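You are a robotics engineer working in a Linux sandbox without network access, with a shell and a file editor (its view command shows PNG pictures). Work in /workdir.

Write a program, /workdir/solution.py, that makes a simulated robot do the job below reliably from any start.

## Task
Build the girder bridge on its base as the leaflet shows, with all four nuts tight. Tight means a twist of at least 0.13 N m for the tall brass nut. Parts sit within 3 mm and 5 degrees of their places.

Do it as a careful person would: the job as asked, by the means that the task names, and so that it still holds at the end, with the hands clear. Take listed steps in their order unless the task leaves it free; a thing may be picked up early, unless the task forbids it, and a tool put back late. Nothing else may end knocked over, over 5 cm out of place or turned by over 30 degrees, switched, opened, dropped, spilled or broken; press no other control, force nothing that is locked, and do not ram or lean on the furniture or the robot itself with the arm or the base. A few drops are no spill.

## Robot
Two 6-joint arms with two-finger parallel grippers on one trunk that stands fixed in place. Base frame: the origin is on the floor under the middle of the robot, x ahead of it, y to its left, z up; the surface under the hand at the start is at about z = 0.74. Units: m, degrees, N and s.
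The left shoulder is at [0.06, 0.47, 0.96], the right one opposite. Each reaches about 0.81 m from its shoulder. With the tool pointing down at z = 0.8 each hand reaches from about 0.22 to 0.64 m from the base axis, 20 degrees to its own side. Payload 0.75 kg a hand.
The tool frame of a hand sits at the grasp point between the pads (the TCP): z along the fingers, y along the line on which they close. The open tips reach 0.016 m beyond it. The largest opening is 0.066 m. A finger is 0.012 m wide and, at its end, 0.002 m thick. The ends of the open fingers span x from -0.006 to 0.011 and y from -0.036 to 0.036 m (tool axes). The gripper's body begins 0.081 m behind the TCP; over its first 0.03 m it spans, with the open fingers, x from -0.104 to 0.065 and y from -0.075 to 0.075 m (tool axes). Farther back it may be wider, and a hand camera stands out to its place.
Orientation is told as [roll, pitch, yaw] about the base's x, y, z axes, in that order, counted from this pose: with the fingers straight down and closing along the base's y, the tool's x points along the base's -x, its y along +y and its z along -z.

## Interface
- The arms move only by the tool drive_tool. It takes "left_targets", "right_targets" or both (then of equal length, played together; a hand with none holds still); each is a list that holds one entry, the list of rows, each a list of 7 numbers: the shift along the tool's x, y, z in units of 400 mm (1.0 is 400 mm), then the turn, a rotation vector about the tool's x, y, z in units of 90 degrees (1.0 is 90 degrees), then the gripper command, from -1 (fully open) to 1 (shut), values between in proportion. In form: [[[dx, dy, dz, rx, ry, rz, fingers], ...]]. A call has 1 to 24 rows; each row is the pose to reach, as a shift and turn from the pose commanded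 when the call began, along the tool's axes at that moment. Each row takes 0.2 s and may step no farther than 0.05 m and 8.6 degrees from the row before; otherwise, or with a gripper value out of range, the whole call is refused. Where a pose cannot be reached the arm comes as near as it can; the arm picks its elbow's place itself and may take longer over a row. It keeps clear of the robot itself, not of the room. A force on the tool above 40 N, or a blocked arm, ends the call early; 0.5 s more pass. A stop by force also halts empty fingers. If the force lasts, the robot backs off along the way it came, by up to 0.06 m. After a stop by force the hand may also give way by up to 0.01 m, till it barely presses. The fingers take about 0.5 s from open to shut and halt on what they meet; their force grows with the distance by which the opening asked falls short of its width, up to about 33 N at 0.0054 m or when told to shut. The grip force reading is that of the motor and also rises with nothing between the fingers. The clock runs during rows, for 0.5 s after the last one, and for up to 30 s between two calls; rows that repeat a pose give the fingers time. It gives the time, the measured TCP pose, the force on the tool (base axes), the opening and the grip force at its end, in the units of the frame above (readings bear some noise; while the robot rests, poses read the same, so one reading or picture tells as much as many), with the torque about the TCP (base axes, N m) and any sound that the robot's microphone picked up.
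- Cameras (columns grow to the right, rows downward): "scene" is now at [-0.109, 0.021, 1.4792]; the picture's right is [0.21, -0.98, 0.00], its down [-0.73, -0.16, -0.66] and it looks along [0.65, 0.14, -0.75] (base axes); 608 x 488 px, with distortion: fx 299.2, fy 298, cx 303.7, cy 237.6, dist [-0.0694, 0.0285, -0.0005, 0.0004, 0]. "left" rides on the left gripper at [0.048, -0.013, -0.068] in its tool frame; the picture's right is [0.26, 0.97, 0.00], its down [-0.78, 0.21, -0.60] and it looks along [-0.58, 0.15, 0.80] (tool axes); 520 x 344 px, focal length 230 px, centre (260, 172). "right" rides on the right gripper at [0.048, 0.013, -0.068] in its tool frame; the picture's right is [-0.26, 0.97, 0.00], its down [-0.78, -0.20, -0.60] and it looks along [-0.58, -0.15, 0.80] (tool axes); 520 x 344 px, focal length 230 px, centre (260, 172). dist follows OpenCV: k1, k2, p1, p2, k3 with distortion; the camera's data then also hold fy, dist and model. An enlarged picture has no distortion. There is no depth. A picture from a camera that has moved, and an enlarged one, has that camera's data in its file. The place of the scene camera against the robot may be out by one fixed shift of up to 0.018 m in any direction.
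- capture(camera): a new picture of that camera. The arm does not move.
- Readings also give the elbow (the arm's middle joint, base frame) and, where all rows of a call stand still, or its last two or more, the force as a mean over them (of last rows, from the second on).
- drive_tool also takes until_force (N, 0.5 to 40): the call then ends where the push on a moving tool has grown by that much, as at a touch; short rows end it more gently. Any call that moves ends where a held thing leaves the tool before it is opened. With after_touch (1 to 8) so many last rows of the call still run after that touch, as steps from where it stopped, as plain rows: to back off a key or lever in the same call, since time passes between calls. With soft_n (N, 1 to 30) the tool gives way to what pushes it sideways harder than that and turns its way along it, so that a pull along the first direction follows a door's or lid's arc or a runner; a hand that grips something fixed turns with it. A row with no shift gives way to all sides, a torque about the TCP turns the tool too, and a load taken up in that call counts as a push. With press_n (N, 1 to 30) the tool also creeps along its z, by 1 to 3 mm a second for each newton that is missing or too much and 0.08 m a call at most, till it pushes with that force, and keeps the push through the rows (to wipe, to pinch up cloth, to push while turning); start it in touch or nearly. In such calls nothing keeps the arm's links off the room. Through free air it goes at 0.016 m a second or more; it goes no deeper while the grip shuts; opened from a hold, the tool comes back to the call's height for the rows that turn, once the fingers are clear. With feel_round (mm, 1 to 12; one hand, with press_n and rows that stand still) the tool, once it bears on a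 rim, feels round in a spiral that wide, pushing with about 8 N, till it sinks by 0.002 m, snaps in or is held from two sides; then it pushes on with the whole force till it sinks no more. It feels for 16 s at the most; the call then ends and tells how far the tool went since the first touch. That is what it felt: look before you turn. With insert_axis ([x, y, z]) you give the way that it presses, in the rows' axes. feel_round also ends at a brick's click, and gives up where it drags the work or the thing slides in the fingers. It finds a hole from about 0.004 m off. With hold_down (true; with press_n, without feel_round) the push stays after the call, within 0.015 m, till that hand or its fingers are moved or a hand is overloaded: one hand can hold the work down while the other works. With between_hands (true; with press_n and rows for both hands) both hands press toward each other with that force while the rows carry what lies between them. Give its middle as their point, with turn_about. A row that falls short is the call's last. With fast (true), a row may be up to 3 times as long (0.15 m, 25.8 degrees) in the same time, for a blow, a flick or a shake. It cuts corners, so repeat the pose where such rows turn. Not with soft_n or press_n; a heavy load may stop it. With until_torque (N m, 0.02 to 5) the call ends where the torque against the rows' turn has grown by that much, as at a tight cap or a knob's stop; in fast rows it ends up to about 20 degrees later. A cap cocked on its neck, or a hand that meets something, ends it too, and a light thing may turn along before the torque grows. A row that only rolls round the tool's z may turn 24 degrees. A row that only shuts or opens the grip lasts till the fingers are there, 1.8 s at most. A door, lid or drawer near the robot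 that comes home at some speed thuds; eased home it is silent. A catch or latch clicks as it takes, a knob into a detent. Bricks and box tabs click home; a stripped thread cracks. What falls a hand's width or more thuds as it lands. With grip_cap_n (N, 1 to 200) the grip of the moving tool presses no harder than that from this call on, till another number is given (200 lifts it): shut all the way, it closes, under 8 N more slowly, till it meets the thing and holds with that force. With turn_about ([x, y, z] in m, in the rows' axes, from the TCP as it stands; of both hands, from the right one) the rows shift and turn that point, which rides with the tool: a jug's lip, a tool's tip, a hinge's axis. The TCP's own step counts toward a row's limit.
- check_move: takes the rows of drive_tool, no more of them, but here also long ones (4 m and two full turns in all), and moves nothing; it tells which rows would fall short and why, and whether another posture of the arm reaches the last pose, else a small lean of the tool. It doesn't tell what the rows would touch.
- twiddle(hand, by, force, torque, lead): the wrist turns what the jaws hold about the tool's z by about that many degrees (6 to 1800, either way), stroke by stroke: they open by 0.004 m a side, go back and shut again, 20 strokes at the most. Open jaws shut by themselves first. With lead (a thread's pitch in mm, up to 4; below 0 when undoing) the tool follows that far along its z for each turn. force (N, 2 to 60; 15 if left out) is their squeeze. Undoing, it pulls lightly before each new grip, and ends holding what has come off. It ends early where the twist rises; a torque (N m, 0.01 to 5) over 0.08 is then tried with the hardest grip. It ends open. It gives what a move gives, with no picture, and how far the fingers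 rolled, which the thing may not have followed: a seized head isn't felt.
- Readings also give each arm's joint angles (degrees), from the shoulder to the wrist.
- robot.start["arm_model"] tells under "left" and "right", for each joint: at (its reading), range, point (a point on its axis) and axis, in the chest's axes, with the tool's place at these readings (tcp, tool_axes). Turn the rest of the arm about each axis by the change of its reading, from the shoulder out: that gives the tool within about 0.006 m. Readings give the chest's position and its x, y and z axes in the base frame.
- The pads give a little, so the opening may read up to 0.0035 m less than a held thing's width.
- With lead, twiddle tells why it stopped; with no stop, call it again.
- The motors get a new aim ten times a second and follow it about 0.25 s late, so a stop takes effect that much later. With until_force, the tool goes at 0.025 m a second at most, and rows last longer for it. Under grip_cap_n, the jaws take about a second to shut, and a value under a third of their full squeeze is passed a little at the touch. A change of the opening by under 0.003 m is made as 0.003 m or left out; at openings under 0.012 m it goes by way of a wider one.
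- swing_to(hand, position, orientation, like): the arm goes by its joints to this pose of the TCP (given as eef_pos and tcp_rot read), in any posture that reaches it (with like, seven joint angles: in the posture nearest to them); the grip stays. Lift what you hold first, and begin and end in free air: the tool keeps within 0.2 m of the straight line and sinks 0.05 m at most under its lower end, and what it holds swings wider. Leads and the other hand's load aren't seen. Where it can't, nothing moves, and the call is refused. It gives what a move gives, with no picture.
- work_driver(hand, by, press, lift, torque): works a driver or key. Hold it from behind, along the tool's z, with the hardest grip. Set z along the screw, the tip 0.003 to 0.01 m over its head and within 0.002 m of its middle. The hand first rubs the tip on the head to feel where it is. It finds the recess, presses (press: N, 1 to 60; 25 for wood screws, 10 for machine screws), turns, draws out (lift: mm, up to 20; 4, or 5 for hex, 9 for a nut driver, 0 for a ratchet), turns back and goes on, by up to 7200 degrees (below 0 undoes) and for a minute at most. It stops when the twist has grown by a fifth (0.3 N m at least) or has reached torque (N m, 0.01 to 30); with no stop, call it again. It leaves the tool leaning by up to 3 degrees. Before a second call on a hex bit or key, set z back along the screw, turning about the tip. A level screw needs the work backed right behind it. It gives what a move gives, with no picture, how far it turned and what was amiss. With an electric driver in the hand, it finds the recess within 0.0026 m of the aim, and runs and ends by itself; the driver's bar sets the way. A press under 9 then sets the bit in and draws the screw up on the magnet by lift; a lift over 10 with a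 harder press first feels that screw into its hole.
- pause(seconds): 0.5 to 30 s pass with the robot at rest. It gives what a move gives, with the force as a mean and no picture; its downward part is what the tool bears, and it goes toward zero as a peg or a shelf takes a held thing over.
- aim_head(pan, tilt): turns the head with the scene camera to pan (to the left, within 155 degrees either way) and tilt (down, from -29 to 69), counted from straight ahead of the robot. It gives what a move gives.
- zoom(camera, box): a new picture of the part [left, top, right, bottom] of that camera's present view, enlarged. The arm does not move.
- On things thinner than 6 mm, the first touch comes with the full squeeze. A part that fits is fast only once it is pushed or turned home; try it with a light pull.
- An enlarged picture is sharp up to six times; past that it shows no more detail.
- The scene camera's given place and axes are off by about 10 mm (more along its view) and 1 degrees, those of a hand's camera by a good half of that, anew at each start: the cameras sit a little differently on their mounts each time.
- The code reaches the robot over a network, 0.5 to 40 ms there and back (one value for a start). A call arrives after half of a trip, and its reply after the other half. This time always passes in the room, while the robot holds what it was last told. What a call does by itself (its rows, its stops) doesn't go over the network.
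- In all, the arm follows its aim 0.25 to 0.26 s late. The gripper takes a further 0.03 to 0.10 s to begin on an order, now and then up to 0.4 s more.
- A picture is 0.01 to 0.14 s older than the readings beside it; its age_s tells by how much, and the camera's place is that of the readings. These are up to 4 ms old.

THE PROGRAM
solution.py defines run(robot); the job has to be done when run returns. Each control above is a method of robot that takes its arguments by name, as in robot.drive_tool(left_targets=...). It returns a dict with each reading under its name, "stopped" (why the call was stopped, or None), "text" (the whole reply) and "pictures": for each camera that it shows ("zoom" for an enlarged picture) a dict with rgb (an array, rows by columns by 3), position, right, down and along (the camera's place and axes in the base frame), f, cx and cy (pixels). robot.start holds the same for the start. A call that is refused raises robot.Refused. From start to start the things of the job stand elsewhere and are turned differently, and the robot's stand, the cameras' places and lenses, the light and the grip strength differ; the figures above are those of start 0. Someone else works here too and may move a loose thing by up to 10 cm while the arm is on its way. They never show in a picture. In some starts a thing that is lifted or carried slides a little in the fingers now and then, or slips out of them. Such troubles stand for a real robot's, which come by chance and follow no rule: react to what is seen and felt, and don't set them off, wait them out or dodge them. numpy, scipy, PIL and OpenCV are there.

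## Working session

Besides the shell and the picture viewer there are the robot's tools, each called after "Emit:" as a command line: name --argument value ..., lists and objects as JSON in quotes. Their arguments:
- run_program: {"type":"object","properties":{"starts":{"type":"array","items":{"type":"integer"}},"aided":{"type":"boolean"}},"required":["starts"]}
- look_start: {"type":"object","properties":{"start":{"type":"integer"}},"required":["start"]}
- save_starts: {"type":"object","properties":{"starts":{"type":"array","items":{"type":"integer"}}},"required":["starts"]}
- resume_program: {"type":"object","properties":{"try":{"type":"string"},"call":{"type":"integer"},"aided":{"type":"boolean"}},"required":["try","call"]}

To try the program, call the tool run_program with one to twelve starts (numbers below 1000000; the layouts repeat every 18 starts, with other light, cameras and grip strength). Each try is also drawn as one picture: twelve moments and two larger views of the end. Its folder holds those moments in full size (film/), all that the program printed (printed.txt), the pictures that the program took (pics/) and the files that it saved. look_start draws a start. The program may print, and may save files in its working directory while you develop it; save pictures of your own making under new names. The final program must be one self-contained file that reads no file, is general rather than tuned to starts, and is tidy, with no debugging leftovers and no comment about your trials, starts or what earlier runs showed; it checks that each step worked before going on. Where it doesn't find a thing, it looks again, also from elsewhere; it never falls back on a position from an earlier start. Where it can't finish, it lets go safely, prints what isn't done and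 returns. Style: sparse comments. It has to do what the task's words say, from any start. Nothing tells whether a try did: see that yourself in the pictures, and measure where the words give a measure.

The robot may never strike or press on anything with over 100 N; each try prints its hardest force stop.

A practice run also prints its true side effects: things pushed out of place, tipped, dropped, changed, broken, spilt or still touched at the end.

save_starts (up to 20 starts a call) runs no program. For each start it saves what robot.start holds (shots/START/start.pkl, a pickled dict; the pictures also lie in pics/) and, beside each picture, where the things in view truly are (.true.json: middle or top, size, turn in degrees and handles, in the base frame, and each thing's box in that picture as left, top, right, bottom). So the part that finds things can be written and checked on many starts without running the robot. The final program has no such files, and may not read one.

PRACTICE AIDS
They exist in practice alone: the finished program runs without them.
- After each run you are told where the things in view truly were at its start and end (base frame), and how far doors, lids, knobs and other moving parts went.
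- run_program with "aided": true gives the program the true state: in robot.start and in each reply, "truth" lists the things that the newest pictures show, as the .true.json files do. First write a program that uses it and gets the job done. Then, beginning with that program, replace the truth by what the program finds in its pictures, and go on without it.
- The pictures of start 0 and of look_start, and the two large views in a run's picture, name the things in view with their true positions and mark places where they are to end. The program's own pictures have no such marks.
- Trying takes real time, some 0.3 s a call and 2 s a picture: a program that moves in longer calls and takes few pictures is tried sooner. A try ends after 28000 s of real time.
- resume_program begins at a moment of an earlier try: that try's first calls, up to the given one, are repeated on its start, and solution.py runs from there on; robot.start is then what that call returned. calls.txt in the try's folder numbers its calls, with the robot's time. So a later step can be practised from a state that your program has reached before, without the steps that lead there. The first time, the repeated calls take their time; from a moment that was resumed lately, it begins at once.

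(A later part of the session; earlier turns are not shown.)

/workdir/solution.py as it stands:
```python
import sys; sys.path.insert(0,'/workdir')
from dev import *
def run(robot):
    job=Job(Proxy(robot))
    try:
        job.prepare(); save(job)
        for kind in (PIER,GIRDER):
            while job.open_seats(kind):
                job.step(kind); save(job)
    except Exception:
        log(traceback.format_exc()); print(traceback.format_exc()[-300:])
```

Emit:
run_program --starts '[0,15]'

```text
start 0: the program ran to its end; ended at 271 s after 214 calls; force stops 0; side effects: bridge pier3 is still touched; picture: runs/013_start0/film.png
truly, at the start (base frame, m): bridge base middle [0.528, -0.025, 0.798], turned -90.0 degrees; cream pier middle [0.651, 0.213, 0.758], turned 172.0 degrees; cream pier middle [0.695, 0.276, 0.758], turned -94.0 degrees; cream pier middle [0.559, 0.312, 0.758], turned -140.0 degrees; cream pier middle [0.624, 0.13, 0.758], turned 175.0 degrees; green cross girder middle [0.527, 0.168, 0.75], turned 3.0 degrees; green cross girder middle [0.368, 0.154, 0.75], turned -14.0 degrees; blue bridge deck middle [0.413, -0.025, 0.746], turned -90.0 degrees; red side truss middle [0.352, -0.072, 0.77], turned 83.0 degrees; red side truss middle [0.284, 0.038, 0.77], turned 91.0 degrees; yellow top tie middle [0.3, 0.303, 0.746], turned -102.0 degrees; yellow top tie middle [0.406, 0.326, 0.746], turned -105.0 degrees; yellow top tie middle [0.744, 0.364, 0.746], turned 18.0 degrees; yellow top tie middle [0.351, 0.269, 0.746], turned -88.0 degrees; tall brass nut middle [0.476, -0.239, 0.745], turned 135.0 degrees; tall brass nut middle [0.542, -0.232, 0.745], turned -141.0 degrees
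truly, at the end (base frame, m): bridge base middle [0.528, -0.025, 0.798], turned -89.0 degrees; cream pier middle [0.651, 0.213, 0.758], turned 172.0 degrees; cream pier middle [0.695, 0.276, 0.758], turned -94.0 degrees; cream pier middle [0.488, 0.076, 0.774], turned -156.0 degrees; cream pier middle [0.562, 0.077, 0.875], turned 143.0 degrees; green cross girder middle [0.527, 0.168, 0.75], turned 3.0 degrees; green cross girder middle [0.368, 0.154, 0.75], turned -14.0 degrees; blue bridge deck middle [0.413, -0.025, 0.746], turned -90.0 degrees; red side truss middle [0.352, -0.072, 0.77], turned 83.0 degrees; red side truss middle [0.284, 0.038, 0.77], turned 91.0 degrees; yellow top tie middle [0.3, 0.303, 0.746], turned -102.0 degrees; yellow top tie middle [0.406, 0.326, 0.746], turned -105.0 degrees; yellow top tie middle [0.744, 0.364, 0.746], turned 18.0 degrees; yellow top tie middle [0.351, 0.269, 0.746], turned -88.0 degrees; tall brass nut middle [0.476, -0.239, 0.745], turned 135.0 degrees; tall brass nut middle [0.542, -0.232, 0.745], turned -141.0 degrees
~~~~~~~~^^^^^^
  File "/workdir/bridge.py", line 1303, in seat
    base, above = self.thread(move)
                  ~~~~~~~~~~~^^^^^^
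  File "/workdir/bridge.py", line 1299, in thread
    raise Trouble(f'the {kind.name} does not go over its pins')
bridge.Trouble: the pier does not go over its pins

start 15: the program ran to its end; ended at 134 s after 92 calls; force stops 0; side effects: bridge pier2 is still touched; picture: runs/013_start15/film.png
truly, at the start (base frame, m): bridge base middle [0.529, -0.224, 0.798], turned -89.0 degrees; cream pier middle [0.414, 0.199, 0.758], turned -15.0 degrees; cream pier middle [0.466, 0.17, 0.758], turned -47.0 degrees; cream pier middle [0.355, 0.184, 0.758], turned -110.0 degrees; cream pier middle [0.59, 0.247, 0.758], turned 101.0 degrees; green cross girder middle [0.603, -0.003, 0.75], turned 32.0 degrees; green cross girder middle [0.436, 0.004, 0.75], turned 163.0 degrees; blue bridge deck middle [0.422, -0.191, 0.746], turned -89.0 degrees; red side truss middle [0.357, -0.198, 0.77], turned -90.0 degrees; red side truss middle [0.296, -0.247, 0.77], turned -100.0 degrees; yellow top tie middle [0.285, -0.038, 0.746], turned 105.0 degrees; yellow top tie middle [0.543, 0.139, 0.746], turned -136.0 degrees; yellow top tie middle [0.427, 0.101, 0.746], turned -20.0 degrees; yellow top tie middle [0.653, 0.168, 0.746], turned 148.0 degrees; tall brass nut middle [0.63, -0.301, 0.745], turned -71.0 degrees; tall brass nut middle [0.661, -0.177, 0.745], turned -67.0 degrees
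truly, at the end (base frame, m): bridge base middle [0.529, -0.224, 0.798], turned -89.0 degrees; cream pier middle [0.414, 0.199, 0.758], turned -15.0 degrees; cream pier middle [0.466, 0.17, 0.758], turned -47.0 degrees; cream pier middle [0.562, -0.123, 0.875], turned -79.0 degrees; cream pier middle [0.59, 0.247, 0.758], turned 101.0 degrees; green cross girder middle [0.603, -0.003, 0.75], turned 32.0 degrees; green cross girder middle [0.436, 0.004, 0.75], turned 163.0 degrees; blue bridge deck middle [0.422, -0.191, 0.746], turned -89.0 degrees; red side truss middle [0.357, -0.198, 0.77], turned -90.0 degrees; red side truss middle [0.296, -0.247, 0.77], turned -100.0 degrees; yellow top tie middle [0.285, -0.038, 0.746], turned 105.0 degrees; yellow top tie middle [0.543, 0.139, 0.746], turned -136.0 degrees; yellow top tie middle [0.427, 0.101, 0.746], turned -20.0 degrees; yellow top tie middle [0.653, 0.168, 0.746], turned 148.0 degrees; tall brass nut middle [0.563, -0.461, 0.745], turned 131.0 degrees; tall brass nut middle [0.67, -0.377, 0.745], turned -134.0 degrees
 self.thread(move)
                  ~~~~~~~~~~~^^^^^^
  File "/workdir/bridge.py", line 1285, in thread
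    base = self.inspect(arm, base, attempt == 0)
  File "/workdir/bridge.py", line 1247, in inspect
    raise Trouble('the base is not where it was')
bridge.Trouble: the base is not where it was
```

```bash
cd /workdir; wc -l src/*.py dev.py solution.py; cat runs/013_start0/log.txt | cut -c1-220 | tail -90
```

```text
  118 src/a_kin.py
  299 src/b_vision.py
  125 src/c_parts.py
  181 src/d_room.py
  267 src/e_arm.py
  146 src/f_plan.py
  191 src/g_hands.py
   68 src/h_job.py
   60 dev.py
   11 solution.py
 1466 total
[105 149s o8]  inspect [('p', 1.0), ('b', 0.97)] [ 0.   0.  -0.   0.  -0.  -0.1] base [ 0.2  0.3  0.1 -0.1  0.  -0. ]
[105 149s o8]  over 2.27 -2.52 0.53 [-2.2 -0.5] 39.25
[108 152s o9]  inspect [('p', 1.0), ('b', 0.97)] [-0.7 -0.   0.1  0.6  0.4 -0. ] base [ 0.2 -0.1 -0.3 -0.   0.  -0. ]
[108 152s o9]  over 2.49 -2.20 1.14 [-2.2 -1.1] 39.27
[111 155s o10]  inspect [('p', 1.0), ('b', 0.98)] [ 0.   0.   0.  -0.  -0.  -0.1] base [ 0.2  0.6 -0.1  0.   0.  -0. ]
[111 155s o10]  over 3.79 -1.69 0.66 [-3.8  0. ] 40.78
[114 158s o11]  inspect [('p', 1.0), ('b', 0.98)] [-0.   0.   0.  -0.   0.  -0.3] base [-0.4 -0.4 -0.  -0.   0.   0.1]
[114 158s o11]  over 0.38 6.89 0.36 [0.4 0.1] 39.50
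[117 160s o12]  inspect [('p', 1.0), ('b', 0.96)] [-0.  -0.  -0.  -0.   0.1 -0.2] base [ 0.3  0.5  0.1 -0.   0.  -0. ]
[117 160s o12]  in 1.67 -1.74 1.00 [9.7, -8.3, 7.8]
[121 165s o13]  inspect [('p', 1.0), ('b', 0.92)] [ 0.  -0.  -0.  -0.1  0.  -0. ] base [-0.1 -0.5 -0.1  0.   0.   0. ]
[121 165s o13]  over 0.65 6.82 0.23 [-0.4 -0.5] 39.83
[124 168s o14]  inspect [('p', 1.0), ('b', 0.98)] [ 0.   0.  -0.   0.  -0.1 -0.3] base [-0.1 -0.1  0.2 -0.  -0.  -0. ]
[124 168s o14]  over 1.32 6.42 0.15 [-1.3 -0.2] 40.19
[127 170s o15]  inspect [('p', 1.0), ('b', 0.97)] [-0.  -0.   0.1 -0.  -0.  -0.3] base [ 0.1  0.1 -0.1 -0.   0.  -0. ]
[127 170s o15]  over 1.17 8.52 0.38 [-0.1 -1.2] 39.45
[130 173s o16]  inspect [('p', 1.0), ('b', 0.97)] [ 0.  -0.  -0.1 -0.1  0.  -0.5] base [-0.  -0.   0.3  0.  -0.   0. ]
[130 173s o16]  over 0.90 9.57 0.28 [-0.5 -0.7] 39.32
[133 176s o17]  inspect [('p', 0.99), ('b', 0.98)] [ 0.   0.  -0.   0.  -0.   0.1] base [-0.   0.3 -0.3  0.   0.  -0. ]
[133 176s o17]  over 2.42 2.31 0.09 [-2.4  0.5] 40.82
[136 179s o18]  inspect [('p', 1.0), ('b', 0.97)] [-0.  -0.   0.  -0.  -0.  -0.3] base [-0.2 -0.2  0.2  0.  -0.   0. ]
[136 179s o18]  over 0.61 9.54 0.27 [-0.4  0.4] 39.19
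[139 182s o19]  inspect [('p', 1.0), ('b', 0.93)] [ 0.  -0.   0.  -0.1  0.  -0.2] base [ 0.2  0.  -0.  -0.  -0.  -0.1]
[139 182s o19]  in 0.38 -8.45 0.41 [1.1, -1.0, 2.9]
[140 187s o19]  seat -0.95 (0.0018 -0.0004 0.0076) [-3.1, 3.9, 2.7]
[144 190s o20]  check 0.98 [ 0.5  0.1 -0.   0.1  0.1 -0. ] base 0.89 [ 0.9  1.1  0.4 -0.1  0.1 -0.2]
[144 190s o20] CHECKPOINT  cpu 8.77
[144 190s o20] MOVE pier l lean -30 pad [-2.2  0.  27.8] c 1.2=0.0+0.1 drop 0 [623.7 134.8]->[571.2  81.1 752. ] SEAT
[147 197s o21] locate pier 1.00 [ 2.8  2.5 -3.1  0.1  0.  -0. ]
[147 197s o21]  align 9.53 [12.7 -2.8  3.9 -0.   1.4  0.2] 56.68
[149 200s o22] locate pier 1.00 [0.3 0.2 0.1 0.1 0.  0. ]
[149 200s o22]  align 5.09 [ 7.7 -1.4  3.5  0.1  0.9  0.2] 55.14
[151 203s o23] locate pier 1.00 [0.1 0.1 0.2 0.1 0.  0. ]
[151 203s o23]  align 1.72 [ 3.2 -0.4  2.1 -0.2  0.5  0.3] 54.20
[153 206s o24] locate pier 1.00 [-0.1 -0.2 -0.2  0.1 -0.  -0. ]
[153 206s o24]  align 1.52 [ 0.2 -1.4  1.4  0.1 -0.1  0.1] 54.02
[155 208s o24]  down [-1.7 -0.6 -0.3 -0.1 -0.5  0.1] [ 0.6 -1.2  1.1]
[156 209s o24]  width 19.50 22.00 33.00
[158 211s o25]  inspect [('p', 0.98)] [-0.7  0.3 -0.1 -0.3 -0.   0.8] base None
[162 219s o26]  inspect [('p', 1.0), ('b', 0.77)] [ 0.1 -0.  -0.2  0.  -0.3  0.1] base [ 0.8 -0.1  0.2 -0.2  0.2 -0.1]
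[162 219s o26]  over 3.32 -0.60 0.06 [-3.3  0.5] 51.76
[165 222s o27]  inspect [('p', 1.0), ('b', 0.73)] [-0.  -0.   0.  -0.1 -0.  -0.2] base [ 0.   0.4  0.2 -0.   0.2 -0. ]
[165 222s o27]  over 3.40 -1.04 0.34 [-3.3 -0.8] 50.35
[168 225s o28]  inspect [('p', 0.99), ('b', 0.74)] [-0.1 -0.   0.   0.2 -0.6  0.2] base [-0.6 -0.1  0.2 -0.   0.   0.2]
[168 225s o28]  over 2.54 -1.77 0.33 [-2.  -1.5] 49.48
[171 228s o29]  inspect [('p', 1.0), ('b', 0.75)] [ 0.   0.  -0.   0.  -0.1 -0. ] base [ 0.  -0.1 -0.4 -0.1  0.1  0. ]
[171 228s o29]  over 2.24 2.84 0.20 [-2.1  0.7] 48.26
[174 230s o30]  inspect [('p', 1.0), ('b', 0.73)] [-0.   0.   0.1 -0.1  0.1 -0.3] base [ 0.1 -0.1  0.4  0.   0.  -0. ]
[174 230s o30]  over 0.93 5.01 0.16 [-0.9  0.2] 47.43
[177 233s o31]  inspect [('p', 1.0), ('b', 0.73)] [ 0.  -0.   0.   0.   0.   0.1] base [ 0.  -0.2  0.2  0.  -0.   0. ]
[177 233s o31]  over 1.49 1.90 0.27 [-1.3 -0.6] 48.07
[180 236s o32]  inspect [('p', 1.0), ('b', 0.74)] [ 0.  -0.  -0.   0.1 -0.   0.3] base [-0.   0.3 -0.2  0.   0.  -0. ]
[180 236s o32]  over 0.47 3.81 0.12 [-0.3  0.3] 47.73
[183 238s o33]  inspect [('p', 1.0), ('b', 0.74)] [ 0.   0.  -0.   0.3  1.   0.1] base [-0.1 -0.1 -0.1 -0.  -0.   0. ]
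[183 238s o33]  in 0.26 -3.49 0.70 [-1.8, 1.9, 6.3]
[187 243s o34]  inspect [('p', 1.0), ('b', 0.77)] [ 0.1  0.  -0.1  0.1  0.   0.1] base [-0.4 -1.5 -0.  -0.  -0.   0.5]
[187 243s o34]  over 1.13 1.03 0.56 [1.1 0.1] 49.55
[190 246s o35]  inspect [('p', 1.0), ('b', 0.73)] [-0.  -0.   0.   0.  -0.1  0.1] base [ 0.1  0.3  0.2  0.   0.  -0. ]
[190 246s o35]  over 2.31 -0.51 0.28 [-2.3  0.1] 52.06
[193 248s o36]  inspect [('p', 1.0), ('b', 0.75)] [-0.  -0.   0.   0.1  0.   0.1] base [ 0.1  0.1 -0.1 -0.   0.  -0. ]
[193 248s o36]  over 1.58 4.86 0.06 [-1.4  0.7] 51.56
[196 251s o37]  inspect [('p', 1.0), ('b', 0.76)] [ 0.  -0.  -0.   0.1  0.   0.3] base [-0.1  0.2 -0.2  0.  -0.  -0. ]
[196 251s o37]  over 0.76 8.82 0.40 [0.3 0.7] 50.90
[199 254s o38]  inspect [('p', 1.0), ('b', 0.75)] [-0.   0.   0.   0.1  0.1 -0.1] base [-0.2 -0.1  0.2  0.   0.   0. ]
[199 254s o38]  in 3.31 -1.31 1.20 [3.1, -1.3, 5.3]
[203 259s o39]  inspect [('p', 0.98), ('b', 0.77)] [ 0.  -0.  -0.  -0.  -0.1  0.3] base [-0.1 -0.1 -0.3 -0.1 -0.   0.1]
[203 259s o39]  over 0.49 6.19 0.35 [0.2 0.5] 51.21
[206 261s o40]  inspect [('p', 1.0), ('b', 0.74)] [-0.   0.  -0.   0.1  0.1  0.1] base [ 0.4  0.   0.4  0.  -0.  -0.1]
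[206 261s o40]  in 1.90 -1.31 1.08 [3.4, -1.3, 6.1]
[210 266s o41]  inspect [('p', 1.0), ('b', 0.78)] [-0.   0.   0.   0.1  0.   0.1] base [-0.1  0.1 -0.2 -0.1  0.1  0. ]
[210 266s o41]  over 0.30 11.42 0.61 [-0.3 -0.1] 51.30
[213 269s o42]  inspect [('p', 1.0), ('b', 0.73)] [ 0.1  0.  -0.1  0.3  1.7  0.2] base [-0.3  0.1  0.3  0.1 -0.   0. ]
[213 269s o42]  in 0.40 -3.62 0.78 [-0.3, 1.3, 7.2]
[214 271s o42] Traceback (most recent call last):
  File "solution.py", line 9, in run
    job.step(kind); save(job)
    ~~~~~~~~^^^^^^
  File "/workdir/bridge.py", line 1395, in step
    self.carry(move)
    ~~~~~~~~~~^^^^^^
  File "/workdir/bridge.py", line 1389, in carry
    self.hands.seat(move)
    ~~~~~~~~~~~~~~~^^^^^^
  File "/workdir/bridge.py", line 1303, in seat
    base, above = self.thread(move)
                  ~~~~~~~~~~~^^^^^^
  File "/workdir/bridge.py", line 1299, in thread
    raise Trouble(f'the {kind.name} does not go over its pins')
bridge.Trouble: the pier does not go over its pins
```

```bash
cd /workdir; cat src/a_kin.py src/b_vision.py
```

```text
"""Builds the girder bridge: finds the parts, calibrates both arms on the base, seats each part by sight, runs the nuts down."""
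from itertools import product

import cv2
import numpy as np
from scipy import ndimage
from scipy.optimize import least_squares
from scipy.spatial import ConvexHull
from scipy.spatial.transform import Rotation as Rot

MM, DEG = 0.001, np.pi / 180
TABLE = 0.74


class Trouble(Exception):
    """A step did not work out."""


# ---------------------------------------------------------------- poses and arm kinematics

DOWN = np.diag([-1.0, 1.0, -1.0])
FLANGE = np.array([[0.0, 0, 1], [0, 1, 0], [-1, 0, 0]])
UPPER_ARM, KINK, FOREARM, HAND = np.hypot(0.06, 0.3), np.arctan2(0.06, 0.3), 0.3, 0.1998


def spin(axis, angle):
    c, s = np.cos(angle), np.sin(angle)
    i, j = (axis + 1) % 3, (axis + 2) % 3
    R = np.zeros(np.shape(angle) + (3, 3))
    R[..., axis, axis] = 1
    R[..., i, i] = R[..., j, j] = c
    R[..., j, i], R[..., i, j] = s, -s
    return R


def pose(R=np.eye(3), p=(0, 0, 0)):
    R, p = np.asarray(R, float), np.asarray(p, float)
    T = np.zeros(np.broadcast_shapes(R.shape[:-2], p.shape[:-1]) + (4, 4))
    T[..., :3, :3], T[..., :3, 3], T[..., 3, 3] = R, p, 1
    return T


def flat(x, y, z, yaw=0.0):
    return pose(spin(2, yaw), np.stack(np.broadcast_arrays(x, y, z), -1))


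def up(height):
    return flat(0, 0, height)


def heading(T):
    return np.arctan2(T[..., 1, 0], T[..., 0, 0])


def inv(T):
    Rt = np.swapaxes(T[..., :3, :3], -1, -2)
    return pose(Rt, -(Rt @ T[..., :3, 3:])[..., 0])


def apply(T, P):
    if np.ndim(P) == 1:
        return T[..., :3, :3] @ P + T[..., :3, 3]
    return P @ np.swapaxes(T[..., :3, :3], -1, -2) + T[..., None, :3, 3]


def place(balls, T):
    """Balls (x, y, z, radius) carried to each of these poses."""
    P = apply(T, balls[..., :3])
    return np.concatenate([P, np.broadcast_to(balls[..., 3:], P.shape[:-1] + (1,))], -1)


def offset(T):
    """A pose as six numbers: shift and rotation vector."""
    return np.concatenate([T[..., :3, 3], Rot.from_matrix(T[..., :3, :3]).as_rotvec()], -1)


def nudge(d):
    return pose(Rot.from_rotvec(d[..., 3:]).as_matrix(), d[..., :3])


def sigma(shift, turn):
    """Six standard deviations, from mm and degrees."""
    return np.r_[np.broadcast_to(shift, 3) * MM, np.broadcast_to(turn, 3) * DEG]


def shoulder(side):
    return np.array([0.06, 0.47 * side, 0.96])


def elbow(q, side):
    R = spin(2, -side * q[..., 0]) @ spin(1, q[..., 1])
    return pose(R @ spin(1, q[..., 2] - np.pi / 2), shoulder(side) + R @ [0.06, 0, 0.3])


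def forward(q, side):
    E = elbow(q, side)
    R = E[..., :3, :3] @ spin(0, -side * q[..., 3]) @ spin(1, q[..., 4]) @ spin(0, -side * q[..., 5]) @ FLANGE
    return pose(R, E[..., :3, 3] + FOREARM * E[..., :3, 0] + HAND * R[..., 2])


def inverse(T, side):
    """Joint angles with the elbow up and the wrist bent down; NaN out of reach."""
    w = T[..., :3, 3] - HAND * T[..., :3, 2] - shoulder(side)
    r = np.hypot(w[..., 0], w[..., 1])
    d = np.hypot(r, w[..., 2])
    with np.errstate(invalid='ignore'):
        lift = np.arccos((UPPER_ARM ** 2 + d * d - FOREARM ** 2) / (2 * UPPER_ARM * d))
        bend = np.arccos((UPPER_ARM ** 2 + FOREARM ** 2 - d * d) / (2 * UPPER_ARM * FOREARM))
    azimuth = np.arctan2(w[..., 1], w[..., 0])
    q2 = np.pi / 2 - np.arctan2(w[..., 2], r) - lift - KINK
    q3 = np.pi + KINK - bend
    M = np.swapaxes(spin(2, azimuth) @ spin(1, q2 + q3 - np.pi / 2), -1, -2) @ T[..., :3, :3] @ FLANGE.T
    q4 = np.arctan2(M[..., 1, 0], -M[..., 2, 0])
    q5 = np.arccos(np.clip(M[..., 0, 0], -1, 1))
    q6 = np.arctan2(M[..., 0, 1], M[..., 0, 2])
    return np.stack([-side * azimuth, q2, q3, -side * q4, q5, -side * q6], -1)


# ---------------------------------------------------------------- fitting solid models to pictures

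# hue (degrees), its tolerance, least and most saturation, in white-balanced log-chroma
COLOURS = {'teal': (-154, 22, 0.22, 2.0), 'wood': (-6, 16, 0.2, 0.75), 'cream': (-12, 28, 0.085, 0.33),
           'green': (-96, 24, 0.14, 2.0), 'blue': (172, 18, 0.25, 2.0), 'red': (34, 16, 0.3, 2.0),
           'yellow': (-23, 13, 0.5, 3.0), 'brass': (-15, 14, 0.27, 1.0), 'grey': None}
NAMES = list(COLOURS)
GREY = NAMES.index('grey')
OPPONENT = (np.array([[1, 0, -1], [1, -2, 1]]) / np.sqrt([[2], [6]])).T.astype(np.float32)


def box(x, y, z):
    x, y = [v if np.ndim(v) else (-v / 2, v / 2) for v in (x, y)]
    return np.array([(i, j, k) for i in x for j in y for k in z], float)


def lathe(rings, at=(0, 0), n=24):
    """Vertices of a turned solid from (diameter, height) rings; n = 6 gives a hexagon by its width across flats."""
    grow = 2 / np.sqrt(3) if n == 6 else 1 + (np.pi / n) ** 2 / 4
    return np.array([(at[0] + grow * d / 2 * np.cos(t), at[1] + grow * d / 2 * np.sin(t), z)
                     for d, z in rings for t in np.arange(n) * 2 * np.pi / n])


class Shape:
    """Convex solids (vertices in mm, colour) with holes (solid, x, y, z0, z1, diameter), cut into short edges."""

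    def __init__(self, solids, holes=(), step=2.0):
        rows, planes, self.first = [], [], []
        for i, (V, _) in enumerate(solids):
            hull = ConvexHull(V)
            eq = hull.equations
            self.first.append(sum(map(len, planes)))
            planes.append(np.unique(eq.round(6), axis=0))
            for f, (tri, near) in enumerate(zip(hull.simplices, hull.neighbors)):
                for j, g in enumerate(near):
                    bend = eq[f, :3] @ eq[g, :3]
                    if g > f and bend < 0.9999:
                        a, b = V[np.delete(tri, j)]
                        n = int(np.linalg.norm(b - a) / step) + 1
                        rows += [(*(a + (b - a) * (k + 0.5) / n), *(b - a) / n, *eq[f, :3], *eq[g, :3], 0, bend < 0.8, i)
                                 for k in range(n)]
        for i, x, y, z0, z1, d in holes:
            for t in np.arange(12) * np.pi / 6:
                c, s = np.cos(t), np.sin(t)
                rows += [(x + c * d / 2, y + s * d / 2, z, -s * d / 4, c * d / 4, 0, 0, 0, way, -c, -s, 0,
                          (z1 - z0) / d, z1 - z0 > d, i) for z, way in ((z0, -1), (z1, 1))]
        E = np.array(rows, float)
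        self.at, self.along, self.n1, self.n2 = E[:, :3] * MM, E[:, 3:6] * MM, E[:, 6:9], E[:, 9:12]
        self.depth, self.crease, self.owner = E[:, 12], E[:, 13] > 0, E[:, 14].astype(int)
        self.solids = [(V * MM, NAMES.index(colour)) for V, colour in solids]
        self.colour = np.array([colour for _, colour in self.solids])[self.owner]
        self.lot = np.arange(len(E)) * 0.6180339887 % 1
        self.planes = (np.vstack(planes) * [1, 1, 1, MM]).astype(np.float32)
        self.low, self.high = self.at.min(0), self.at.max(0)
        self.middle, self.radius = (self.low + self.high) / 2, np.linalg.norm(self.high - self.low) / 2
        self.corners = box(*zip(self.low, self.high))
        rim = self.at[self.depth == 0]
        self.skin = rim[np.unique((rim / (6 * MM)).round(), axis=0, return_index=True)[1]]

    def hides(self, P, eye, margin):
        """For each point and solid: does the solid stand between the point and the eye?"""
        N, d = self.planes[:, :3].T, self.planes[:, 3] - np.float32(margin)
        a, b = P.astype(np.float32) @ N + d, eye.astype(np.float32) @ N + d
        with np.errstate(divide='ignore', invalid='ignore'):
            t = a / (a - b)
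        enter = np.maximum.reduceat(np.where(a > 0, np.where(b > 0, 2, t), 0), self.first, axis=1)
        leave = np.minimum.reduceat(np.where(b > 0, t, 1), self.first, axis=1)
        return enter < leave


def sample(image, uv):
    return cv2.remap(image, np.float32(uv), None, cv2.INTER_LINEAR, borderMode=cv2.BORDER_REPLICATE)


class Picture:
    """An undistorted picture; `told` is the camera's pose as the robot gives it, `grey` the tint of the table."""

    def __init__(self, data, grey=None):
        self.f, self.centre = data['f'], np.array([data['cx'], data['cy']]) - 0.5
        U, _, V = np.linalg.svd(np.array([data['right'], data['down'], data['along']]).T)
        self.told = pose(U @ V, data['position'])
        self.rgb = cv2.GaussianBlur(np.asarray(data['rgb'], np.float32), (0, 0), 0.7)
        self.size = np.array(self.rgb.shape[1::-1])
        tint = np.log(self.rgb + 8) @ OPPONENT
        if grey is None:
            pale = tint[::3, ::3][self.rgb[::3, ::3].mean(2) > 55]
            grey = np.zeros(2)
            for width in (0.25, 0.1, 0.05):
                near = pale[np.linalg.norm(pale - grey, axis=1) < width]
                grey = np.median(near, 0) if len(near) > 50 else grey
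        self.grey = grey
        tint -= np.float32(grey)
        self.hue, self.sat = np.degrees(np.arctan2(tint[..., 1], tint[..., 0])), np.hypot(tint[..., 0], tint[..., 1])
        self.maps = {}

    def likeness(self, colour):
        if colour not in self.maps:
            if colour == GREY:
                m = np.clip((0.22 - self.sat) / 0.1, 0, 1)
            else:
                hue, tolerance, least, most = COLOURS[NAMES[colour]]
                m = 1 / (1 + np.square(np.square(((self.hue - hue + 180) % 360 - 180) / tolerance)))
                m *= np.clip((self.sat / least - 0.6) / 0.8, 0, 1) * np.clip((1.2 - self.sat / most) / 0.4, 0, 1)
                if NAMES[colour] == 'cream':  # overexposure washes it out
                    m = np.maximum(m, np.clip((self.rgb[..., :2].max(2) - 240) / 10, 0, 1) * self.likeness(GREY))
            self.maps[colour] = m.astype(np.float32)
        return self.maps[colour]

    def project(self, P):
        return self.f * P[..., :2] / np.maximum(P[..., 2:], 0.01) + self.centre

    def ground(self, cam, uv, height):
        """Where the rays through these pixels meet a level plane."""
        ray = np.concatenate([(np.asarray(uv) - self.centre) / self.f, np.ones(np.shape(uv)[:-1] + (1,))], -1) @ cam[:3, :3].T
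        return cam[:3, 3] + ray * (height - cam[2, 3]) / np.minimum(ray[..., 2:], -0.05)

    def edges(self, uv, normal, colour, outline, reach):
        """The three likeliest edges along each normal: offsets (px) and scores."""
        grid = uv[:, None] + np.arange(-reach - 4, reach + 5)[:, None] * normal[:, None]
        side = normal[:, None, ::-1] * [1.3, -1.3]
        rgb = sum(sample(self.rgb, grid + k * side) for k in (-1, 0, 1)) / 3
        d = rgb[:, 2:] - rgb[:, :-2]
        slope = np.sqrt(d.mean(2) ** 2 + 2 * ((d @ OPPONENT) ** 2).sum(2))
        like = np.zeros(grid.shape[:2], np.float32)
        for c in np.unique(colour):
            like[colour == c] = sample(self.likeness(c), grid[colour == c])
        g, before, after = slope[:, 3:-3], slope[:, 2:-4], slope[:, 4:-2]
        inner, outer = np.maximum(like[:, 2:-6], like[:, 1:-7]), np.minimum(like[:, 6:-2], like[:, 7:-1])
        strength = g / (g + 0.12 * rgb[:, 4:-4].mean(2) + 2)
        score = strength * inner * np.where((outline & (colour != GREY))[:, None], 1 - 0.8 * outer, 0.5)
        score *= (g >= before) & (g > after) & (strength > 0.2)
        best = np.argsort(-score, 1)[:, :3]
        g, before, after, score = (np.take_along_axis(v, best, 1) for v in (g, before, after, score))
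        return best - reach + np.clip((after - before) / (2 * (2 * g - before - after) + 1e-6), -0.5, 0.5), score


def stitch(tiles):
    """One picture from enlargements of the same view."""
    f = tiles[0]['f']
    spans = np.array([(np.array([(0, 0), t['rgb'].shape[1::-1]]) - [t['cx'], t['cy']]) * f / t['f'] for t in tiles])
    low = spans[:, 0].min(0)
    size = tuple(np.ceil(spans[:, 1].max(0) - low).astype(int))
    total = np.zeros(size[::-1] + (4,), np.float32)
    for tile, span in zip(tiles, spans):
        k = f / tile['f']
        weight = np.outer(*[np.minimum(np.arange(n) + 1, n - np.arange(n)).clip(0, 20) for n in tile['rgb'].shape[:2]])[..., None]
        total += cv2.warpAffine(np.float32(np.dstack([tile['rgb'] * weight, weight])), np.c_[k * np.eye(2), span[0] - low + (k - 1) / 2], size)
    return dict(tiles[0], rgb=total[..., :3] / np.maximum(total[..., 3:], 1e-6), cx=-low[0], cy=-low[1])


def chain(poses, links):
    T = np.eye(4)
    for link in links:
        T = T @ (poses[link] if isinstance(link, str) else link)
    return T


def visible(pic, cam, shape, T, screens, holes=True, spacing=5.0):
    """Edge samples of a shape that the camera should see: index, pixel, outward normal, whether on the outline."""
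    M = inv(cam) @ T
    eye = inv(M)[:3, 3]
    v = eye - shape.at
    far = np.linalg.norm(v, axis=1)
    a, b = (shape.n1 * v).sum(1) / far, (shape.n2 * v).sum(1) / far
    outline = (a * b < 0) & ((a > 0) | (-a * b >= shape.depth * (1 - a * a)))
    i = np.flatnonzero(outline | (shape.crease & (a > 0.15) & (b > 0.15)) if holes else outline & (shape.depth == 0))
    P = apply(M, shape.at[i])
    uv = pic.project(P)
    t = pic.project(P + 0.01 * shape.along[i] @ M[:3, :3].T) - uv
    keep = (P[:, 2] > 0.02) & np.all((uv > 4) & (uv < pic.size - 5), 1) & (shape.lot[i] * spacing < 100 * np.linalg.norm(t, axis=1))
    i, P, uv, t = i[keep], P[keep], uv[keep], t[keep]
    hidden = shape.hides(shape.at[i], eye, -0.1 * MM)
    hidden[np.arange(len(i)), shape.owner[i]] = False
    keep = ~hidden.any(1)
    X = apply(T, shape.at[i])
    sight = X - cam[:3, 3]
    sight /= np.linalg.norm(sight, axis=1, keepdims=True)
    for other, To, margin in screens:
        if To is not T:
            c = apply(To, other.middle) - cam[:3, 3]
            k = np.flatnonzero(keep & (c @ c - (sight @ c) ** 2 < (other.radius + 0.01) ** 2))
            if len(k):
                back = inv(To)
                keep[k] = ~other.hides(apply(back, X[k]), apply(back, cam[:3, 3]), margin).any(1)
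    i, P, uv, t = i[keep], P[keep], uv[keep], t[keep]
    normal = t[:, ::-1] * [1, -1] / np.linalg.norm(t, axis=1, keepdims=True)
    out = pic.project(P + 1e-4 * (shape.n1[i] + shape.n2[i]) @ M[:3, :3].T) - uv
    return i, uv, normal * np.where((out * normal).sum(1) < 0, -1, 1)[:, None], outline[i]


def fit(views, bodies, screens, poses, free, search):
    """Moves the free poses till the bodies' edges lie on the pictures' edges.

    A chain is a list of poses and of names in `poses`. views: (picture, chain); bodies: {name: (shape, chain)};
    screens: (shape, chain, margin), which only hide; free: {name: its prior's sigmas}; search: radii (mm), coarse to fine.
    Returns the poses, their covariances and, for each body, the share of its outline that was found.
    """
    start, poses = poses, dict(poses)
    slot = {name: slice(6 * k, 6 * k + 6) for k, name in enumerate(free)}
    prior = 1 / np.concatenate(list(free.values())) ** 2
    for radius in search:
        placed = {name: chain(poses, links) for name, (_, links) in bodies.items()}
        blinds = [(shape, chain(poses, links), margin) for shape, links, margin in screens]
        blinds += [(bodies[name][0], T, -0.1 * MM) for name, T in placed.items()]
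        blocks = []
        for pic, mount in views:
            cam = chain(poses, mount)
            for n, (name, (shape, links)) in enumerate(bodies.items()):
                i, uv, normal, outline = visible(pic, cam, shape, placed[name], blinds, radius < 3.5)
                if len(i) < 3:
                    continue
                X = apply(placed[name], shape.at[i])
                P = apply(inv(cam), X)
                reach = int(np.clip(pic.f * radius * MM / np.median(P[:, 2]), 3, 60))
                found, score = pic.edges(uv, normal, shape.colour[i], outline, reach)
                pull = np.c_[normal, -(normal * P[:, :2]).sum(1) / P[:, 2]] * (pic.f / P[:, 2:]) @ cam[:3, :3].T
                J = np.zeros((len(i), len(prior)))
                for sign, path in ((1, links), (-1, mount)):
                    for k, link in enumerate(path):
                        if isinstance(link, str) and link in slot:
                            W = chain(poses, path[:k + 1])
                            J[:, slot[link]] += sign * np.c_[pull @ W[:3, :3], np.cross(X - W[:3, 3], pull) @ W[:3, :3]]
                telling = outline & (shape.colour[i] != GREY) & (shape.depth[i] == 0)
                blocks.append((J, found, score, np.full(len(i), reach), np.full(len(i), 1 / (1 + len(i) / 60)), np.where(telling, n, -1)))
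        if not blocks:
            return poses, {name: np.diag(free[name] ** 2) for name in free}, dict.fromkeys(bodies, 0.0)
        J, found, score, reach, share, owner = (np.concatenate(v) for v in zip(*blocks))
        drift = np.concatenate([offset(inv(start[name]) @ poses[name]) for name in free])
        step = np.zeros(len(prior))
        for shrink in (0.6, 0.6, 0.45, 0.35, 0.25, 0.2, 0.15, 0.15):
            width = np.maximum(reach * shrink, 0.7)[:, None]
            w = score * np.exp(-0.5 * ((found - (J @ step)[:, None]) / width) ** 2)
            w /= w.sum(1, keepdims=True) + 0.15
            w *= share[:, None] / (0.7 * width) ** 2
            H = (J.T * w.sum(1)) @ J + np.diag(prior)
            step = np.linalg.solve(H, J.T @ (w * found).sum(1) - prior * drift)
        for name in free:
            poses[name] = poses[name] @ nudge(step[slot[name]])
    hit = ((np.abs(found - (J @ step)[:, None]) < np.maximum(1.5, 0.35 * reach)[:, None]) & (score > 0.05)).any(1)
    C = np.linalg.inv(H)
    return (poses, {name: C[slot[name], slot[name]] for name in free},
            {name: hit[owner == n].sum() / max((owner == n).sum(), 12) for n, name in enumerate(bodies)})


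def paint(pic, cam, bodies, scale=1.0, whole=False):
    """Colour labels (-1 for none) of (shape, pose) bodies as the camera would see them, and the label image's corner."""
    solids = sorted(((apply(T, V), colour) for shape, T in bodies for V, colour in shape.solids), key=lambda s: s[0][:, 2].max())
    back = inv(cam)
    outlines = [((pic.project(apply(back, V)) + 0.5) * scale - 0.5, colour) for V, colour in solids if apply(back, V)[:, 2].min() > 0.005]
    corner, size = np.zeros(2, int), np.round(pic.size * scale).astype(int)
    if not whole and outlines:
        uv = np.vstack([uv for uv, _ in outlines]).clip(-size, 2 * size)
        corner = np.floor(uv.min(0)).astype(int) - 5
        size = np.ceil(uv.max(0)).astype(int) + 6 - corner
    labels = np.full(size[::-1], -1, np.int16)
    for uv, colour in outlines:
        cv2.fillConvexPoly(labels, cv2.convexHull(np.int32((uv - corner).clip(-3e4, 3e4) * 16)), colour, cv2.LINE_8, 4)
    return labels, corner


def match(pic, cam, bodies, guesses, known, slack):
    """Slides the bodies' silhouette about each guessed pose, by up to `slack`; gives the best score and pose.

    `known` marks the pixels that other things are known to cover.
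    """
    middle = apply(guesses[0] @ bodies[0][1], bodies[0][0].middle)
    per_metre = pic.f / max(apply(inv(cam), middle)[2], 0.03)
    scale = min(1.0, 40 / (per_metre * bodies[0][0].radius), 1000 / per_metre)
    pad = int(slack * per_metre * scale) + 1
    span = int(1.6 * bodies[0][0].radius * per_metre * scale) + pad + 8
    origin = ((pic.project(apply(inv(cam), middle)) + 0.5) * scale).astype(int) - span
    warp = np.c_[scale * np.eye(2), (scale - 1) / 2 - origin]
    covered = cv2.warpAffine(known, warp, (2 * span, 2 * span), borderValue=1).astype(np.float32)
    colours = {colour for shape, _ in bodies for _, colour in shape.solids} - {GREY}
    like = {c: cv2.warpAffine(pic.likeness(c), warp, (2 * span, 2 * span)) * (1 - covered) for c in colours | {GREY}}
    strange = np.maximum(1 - covered - like[GREY], sum(like[c] for c in colours))
    best = (-1.0, guesses[0])
    for T in guesses:
        labels, corner = paint(pic, cam, [(shape, T @ at) for shape, at in bodies], scale)
        inside = (labels >= 0) & (labels != GREY)
        ring = cv2.dilate(np.uint8(inside), np.ones((11, 11))) > cv2.dilate(np.uint8(labels >= 0), np.ones((3, 3)))
        u, v = corner - origin - pad
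        window = np.s_[v:v + labels.shape[0] + 2 * pad, u:u + labels.shape[1] + 2 * pad]
        if min(u, v) < 0 or max(window[0].stop, window[1].stop) > 2 * span or not inside.any():
            continue

        def total(image, template):
            return cv2.matchTemplate(image[window], np.float32(template), cv2.TM_CCORR)

        score = sum(total(like[c], labels == c) for c in colours) / (inside.sum() - 0.75 * total(covered, inside))
        score -= 0.7 * total(strange, ring) / ring.sum()
        _, top, _, at = cv2.minMaxLoc(score)
        if top > best[0]:
            here = apply(T @ bodies[0][1], bodies[0][0].middle)
            there = pic.ground(cam, pic.project(apply(inv(cam), here)) + (np.array(at) - pad) / scale, here[2])
            best = (top, pose(p=there - here) @ T)
    return best
```

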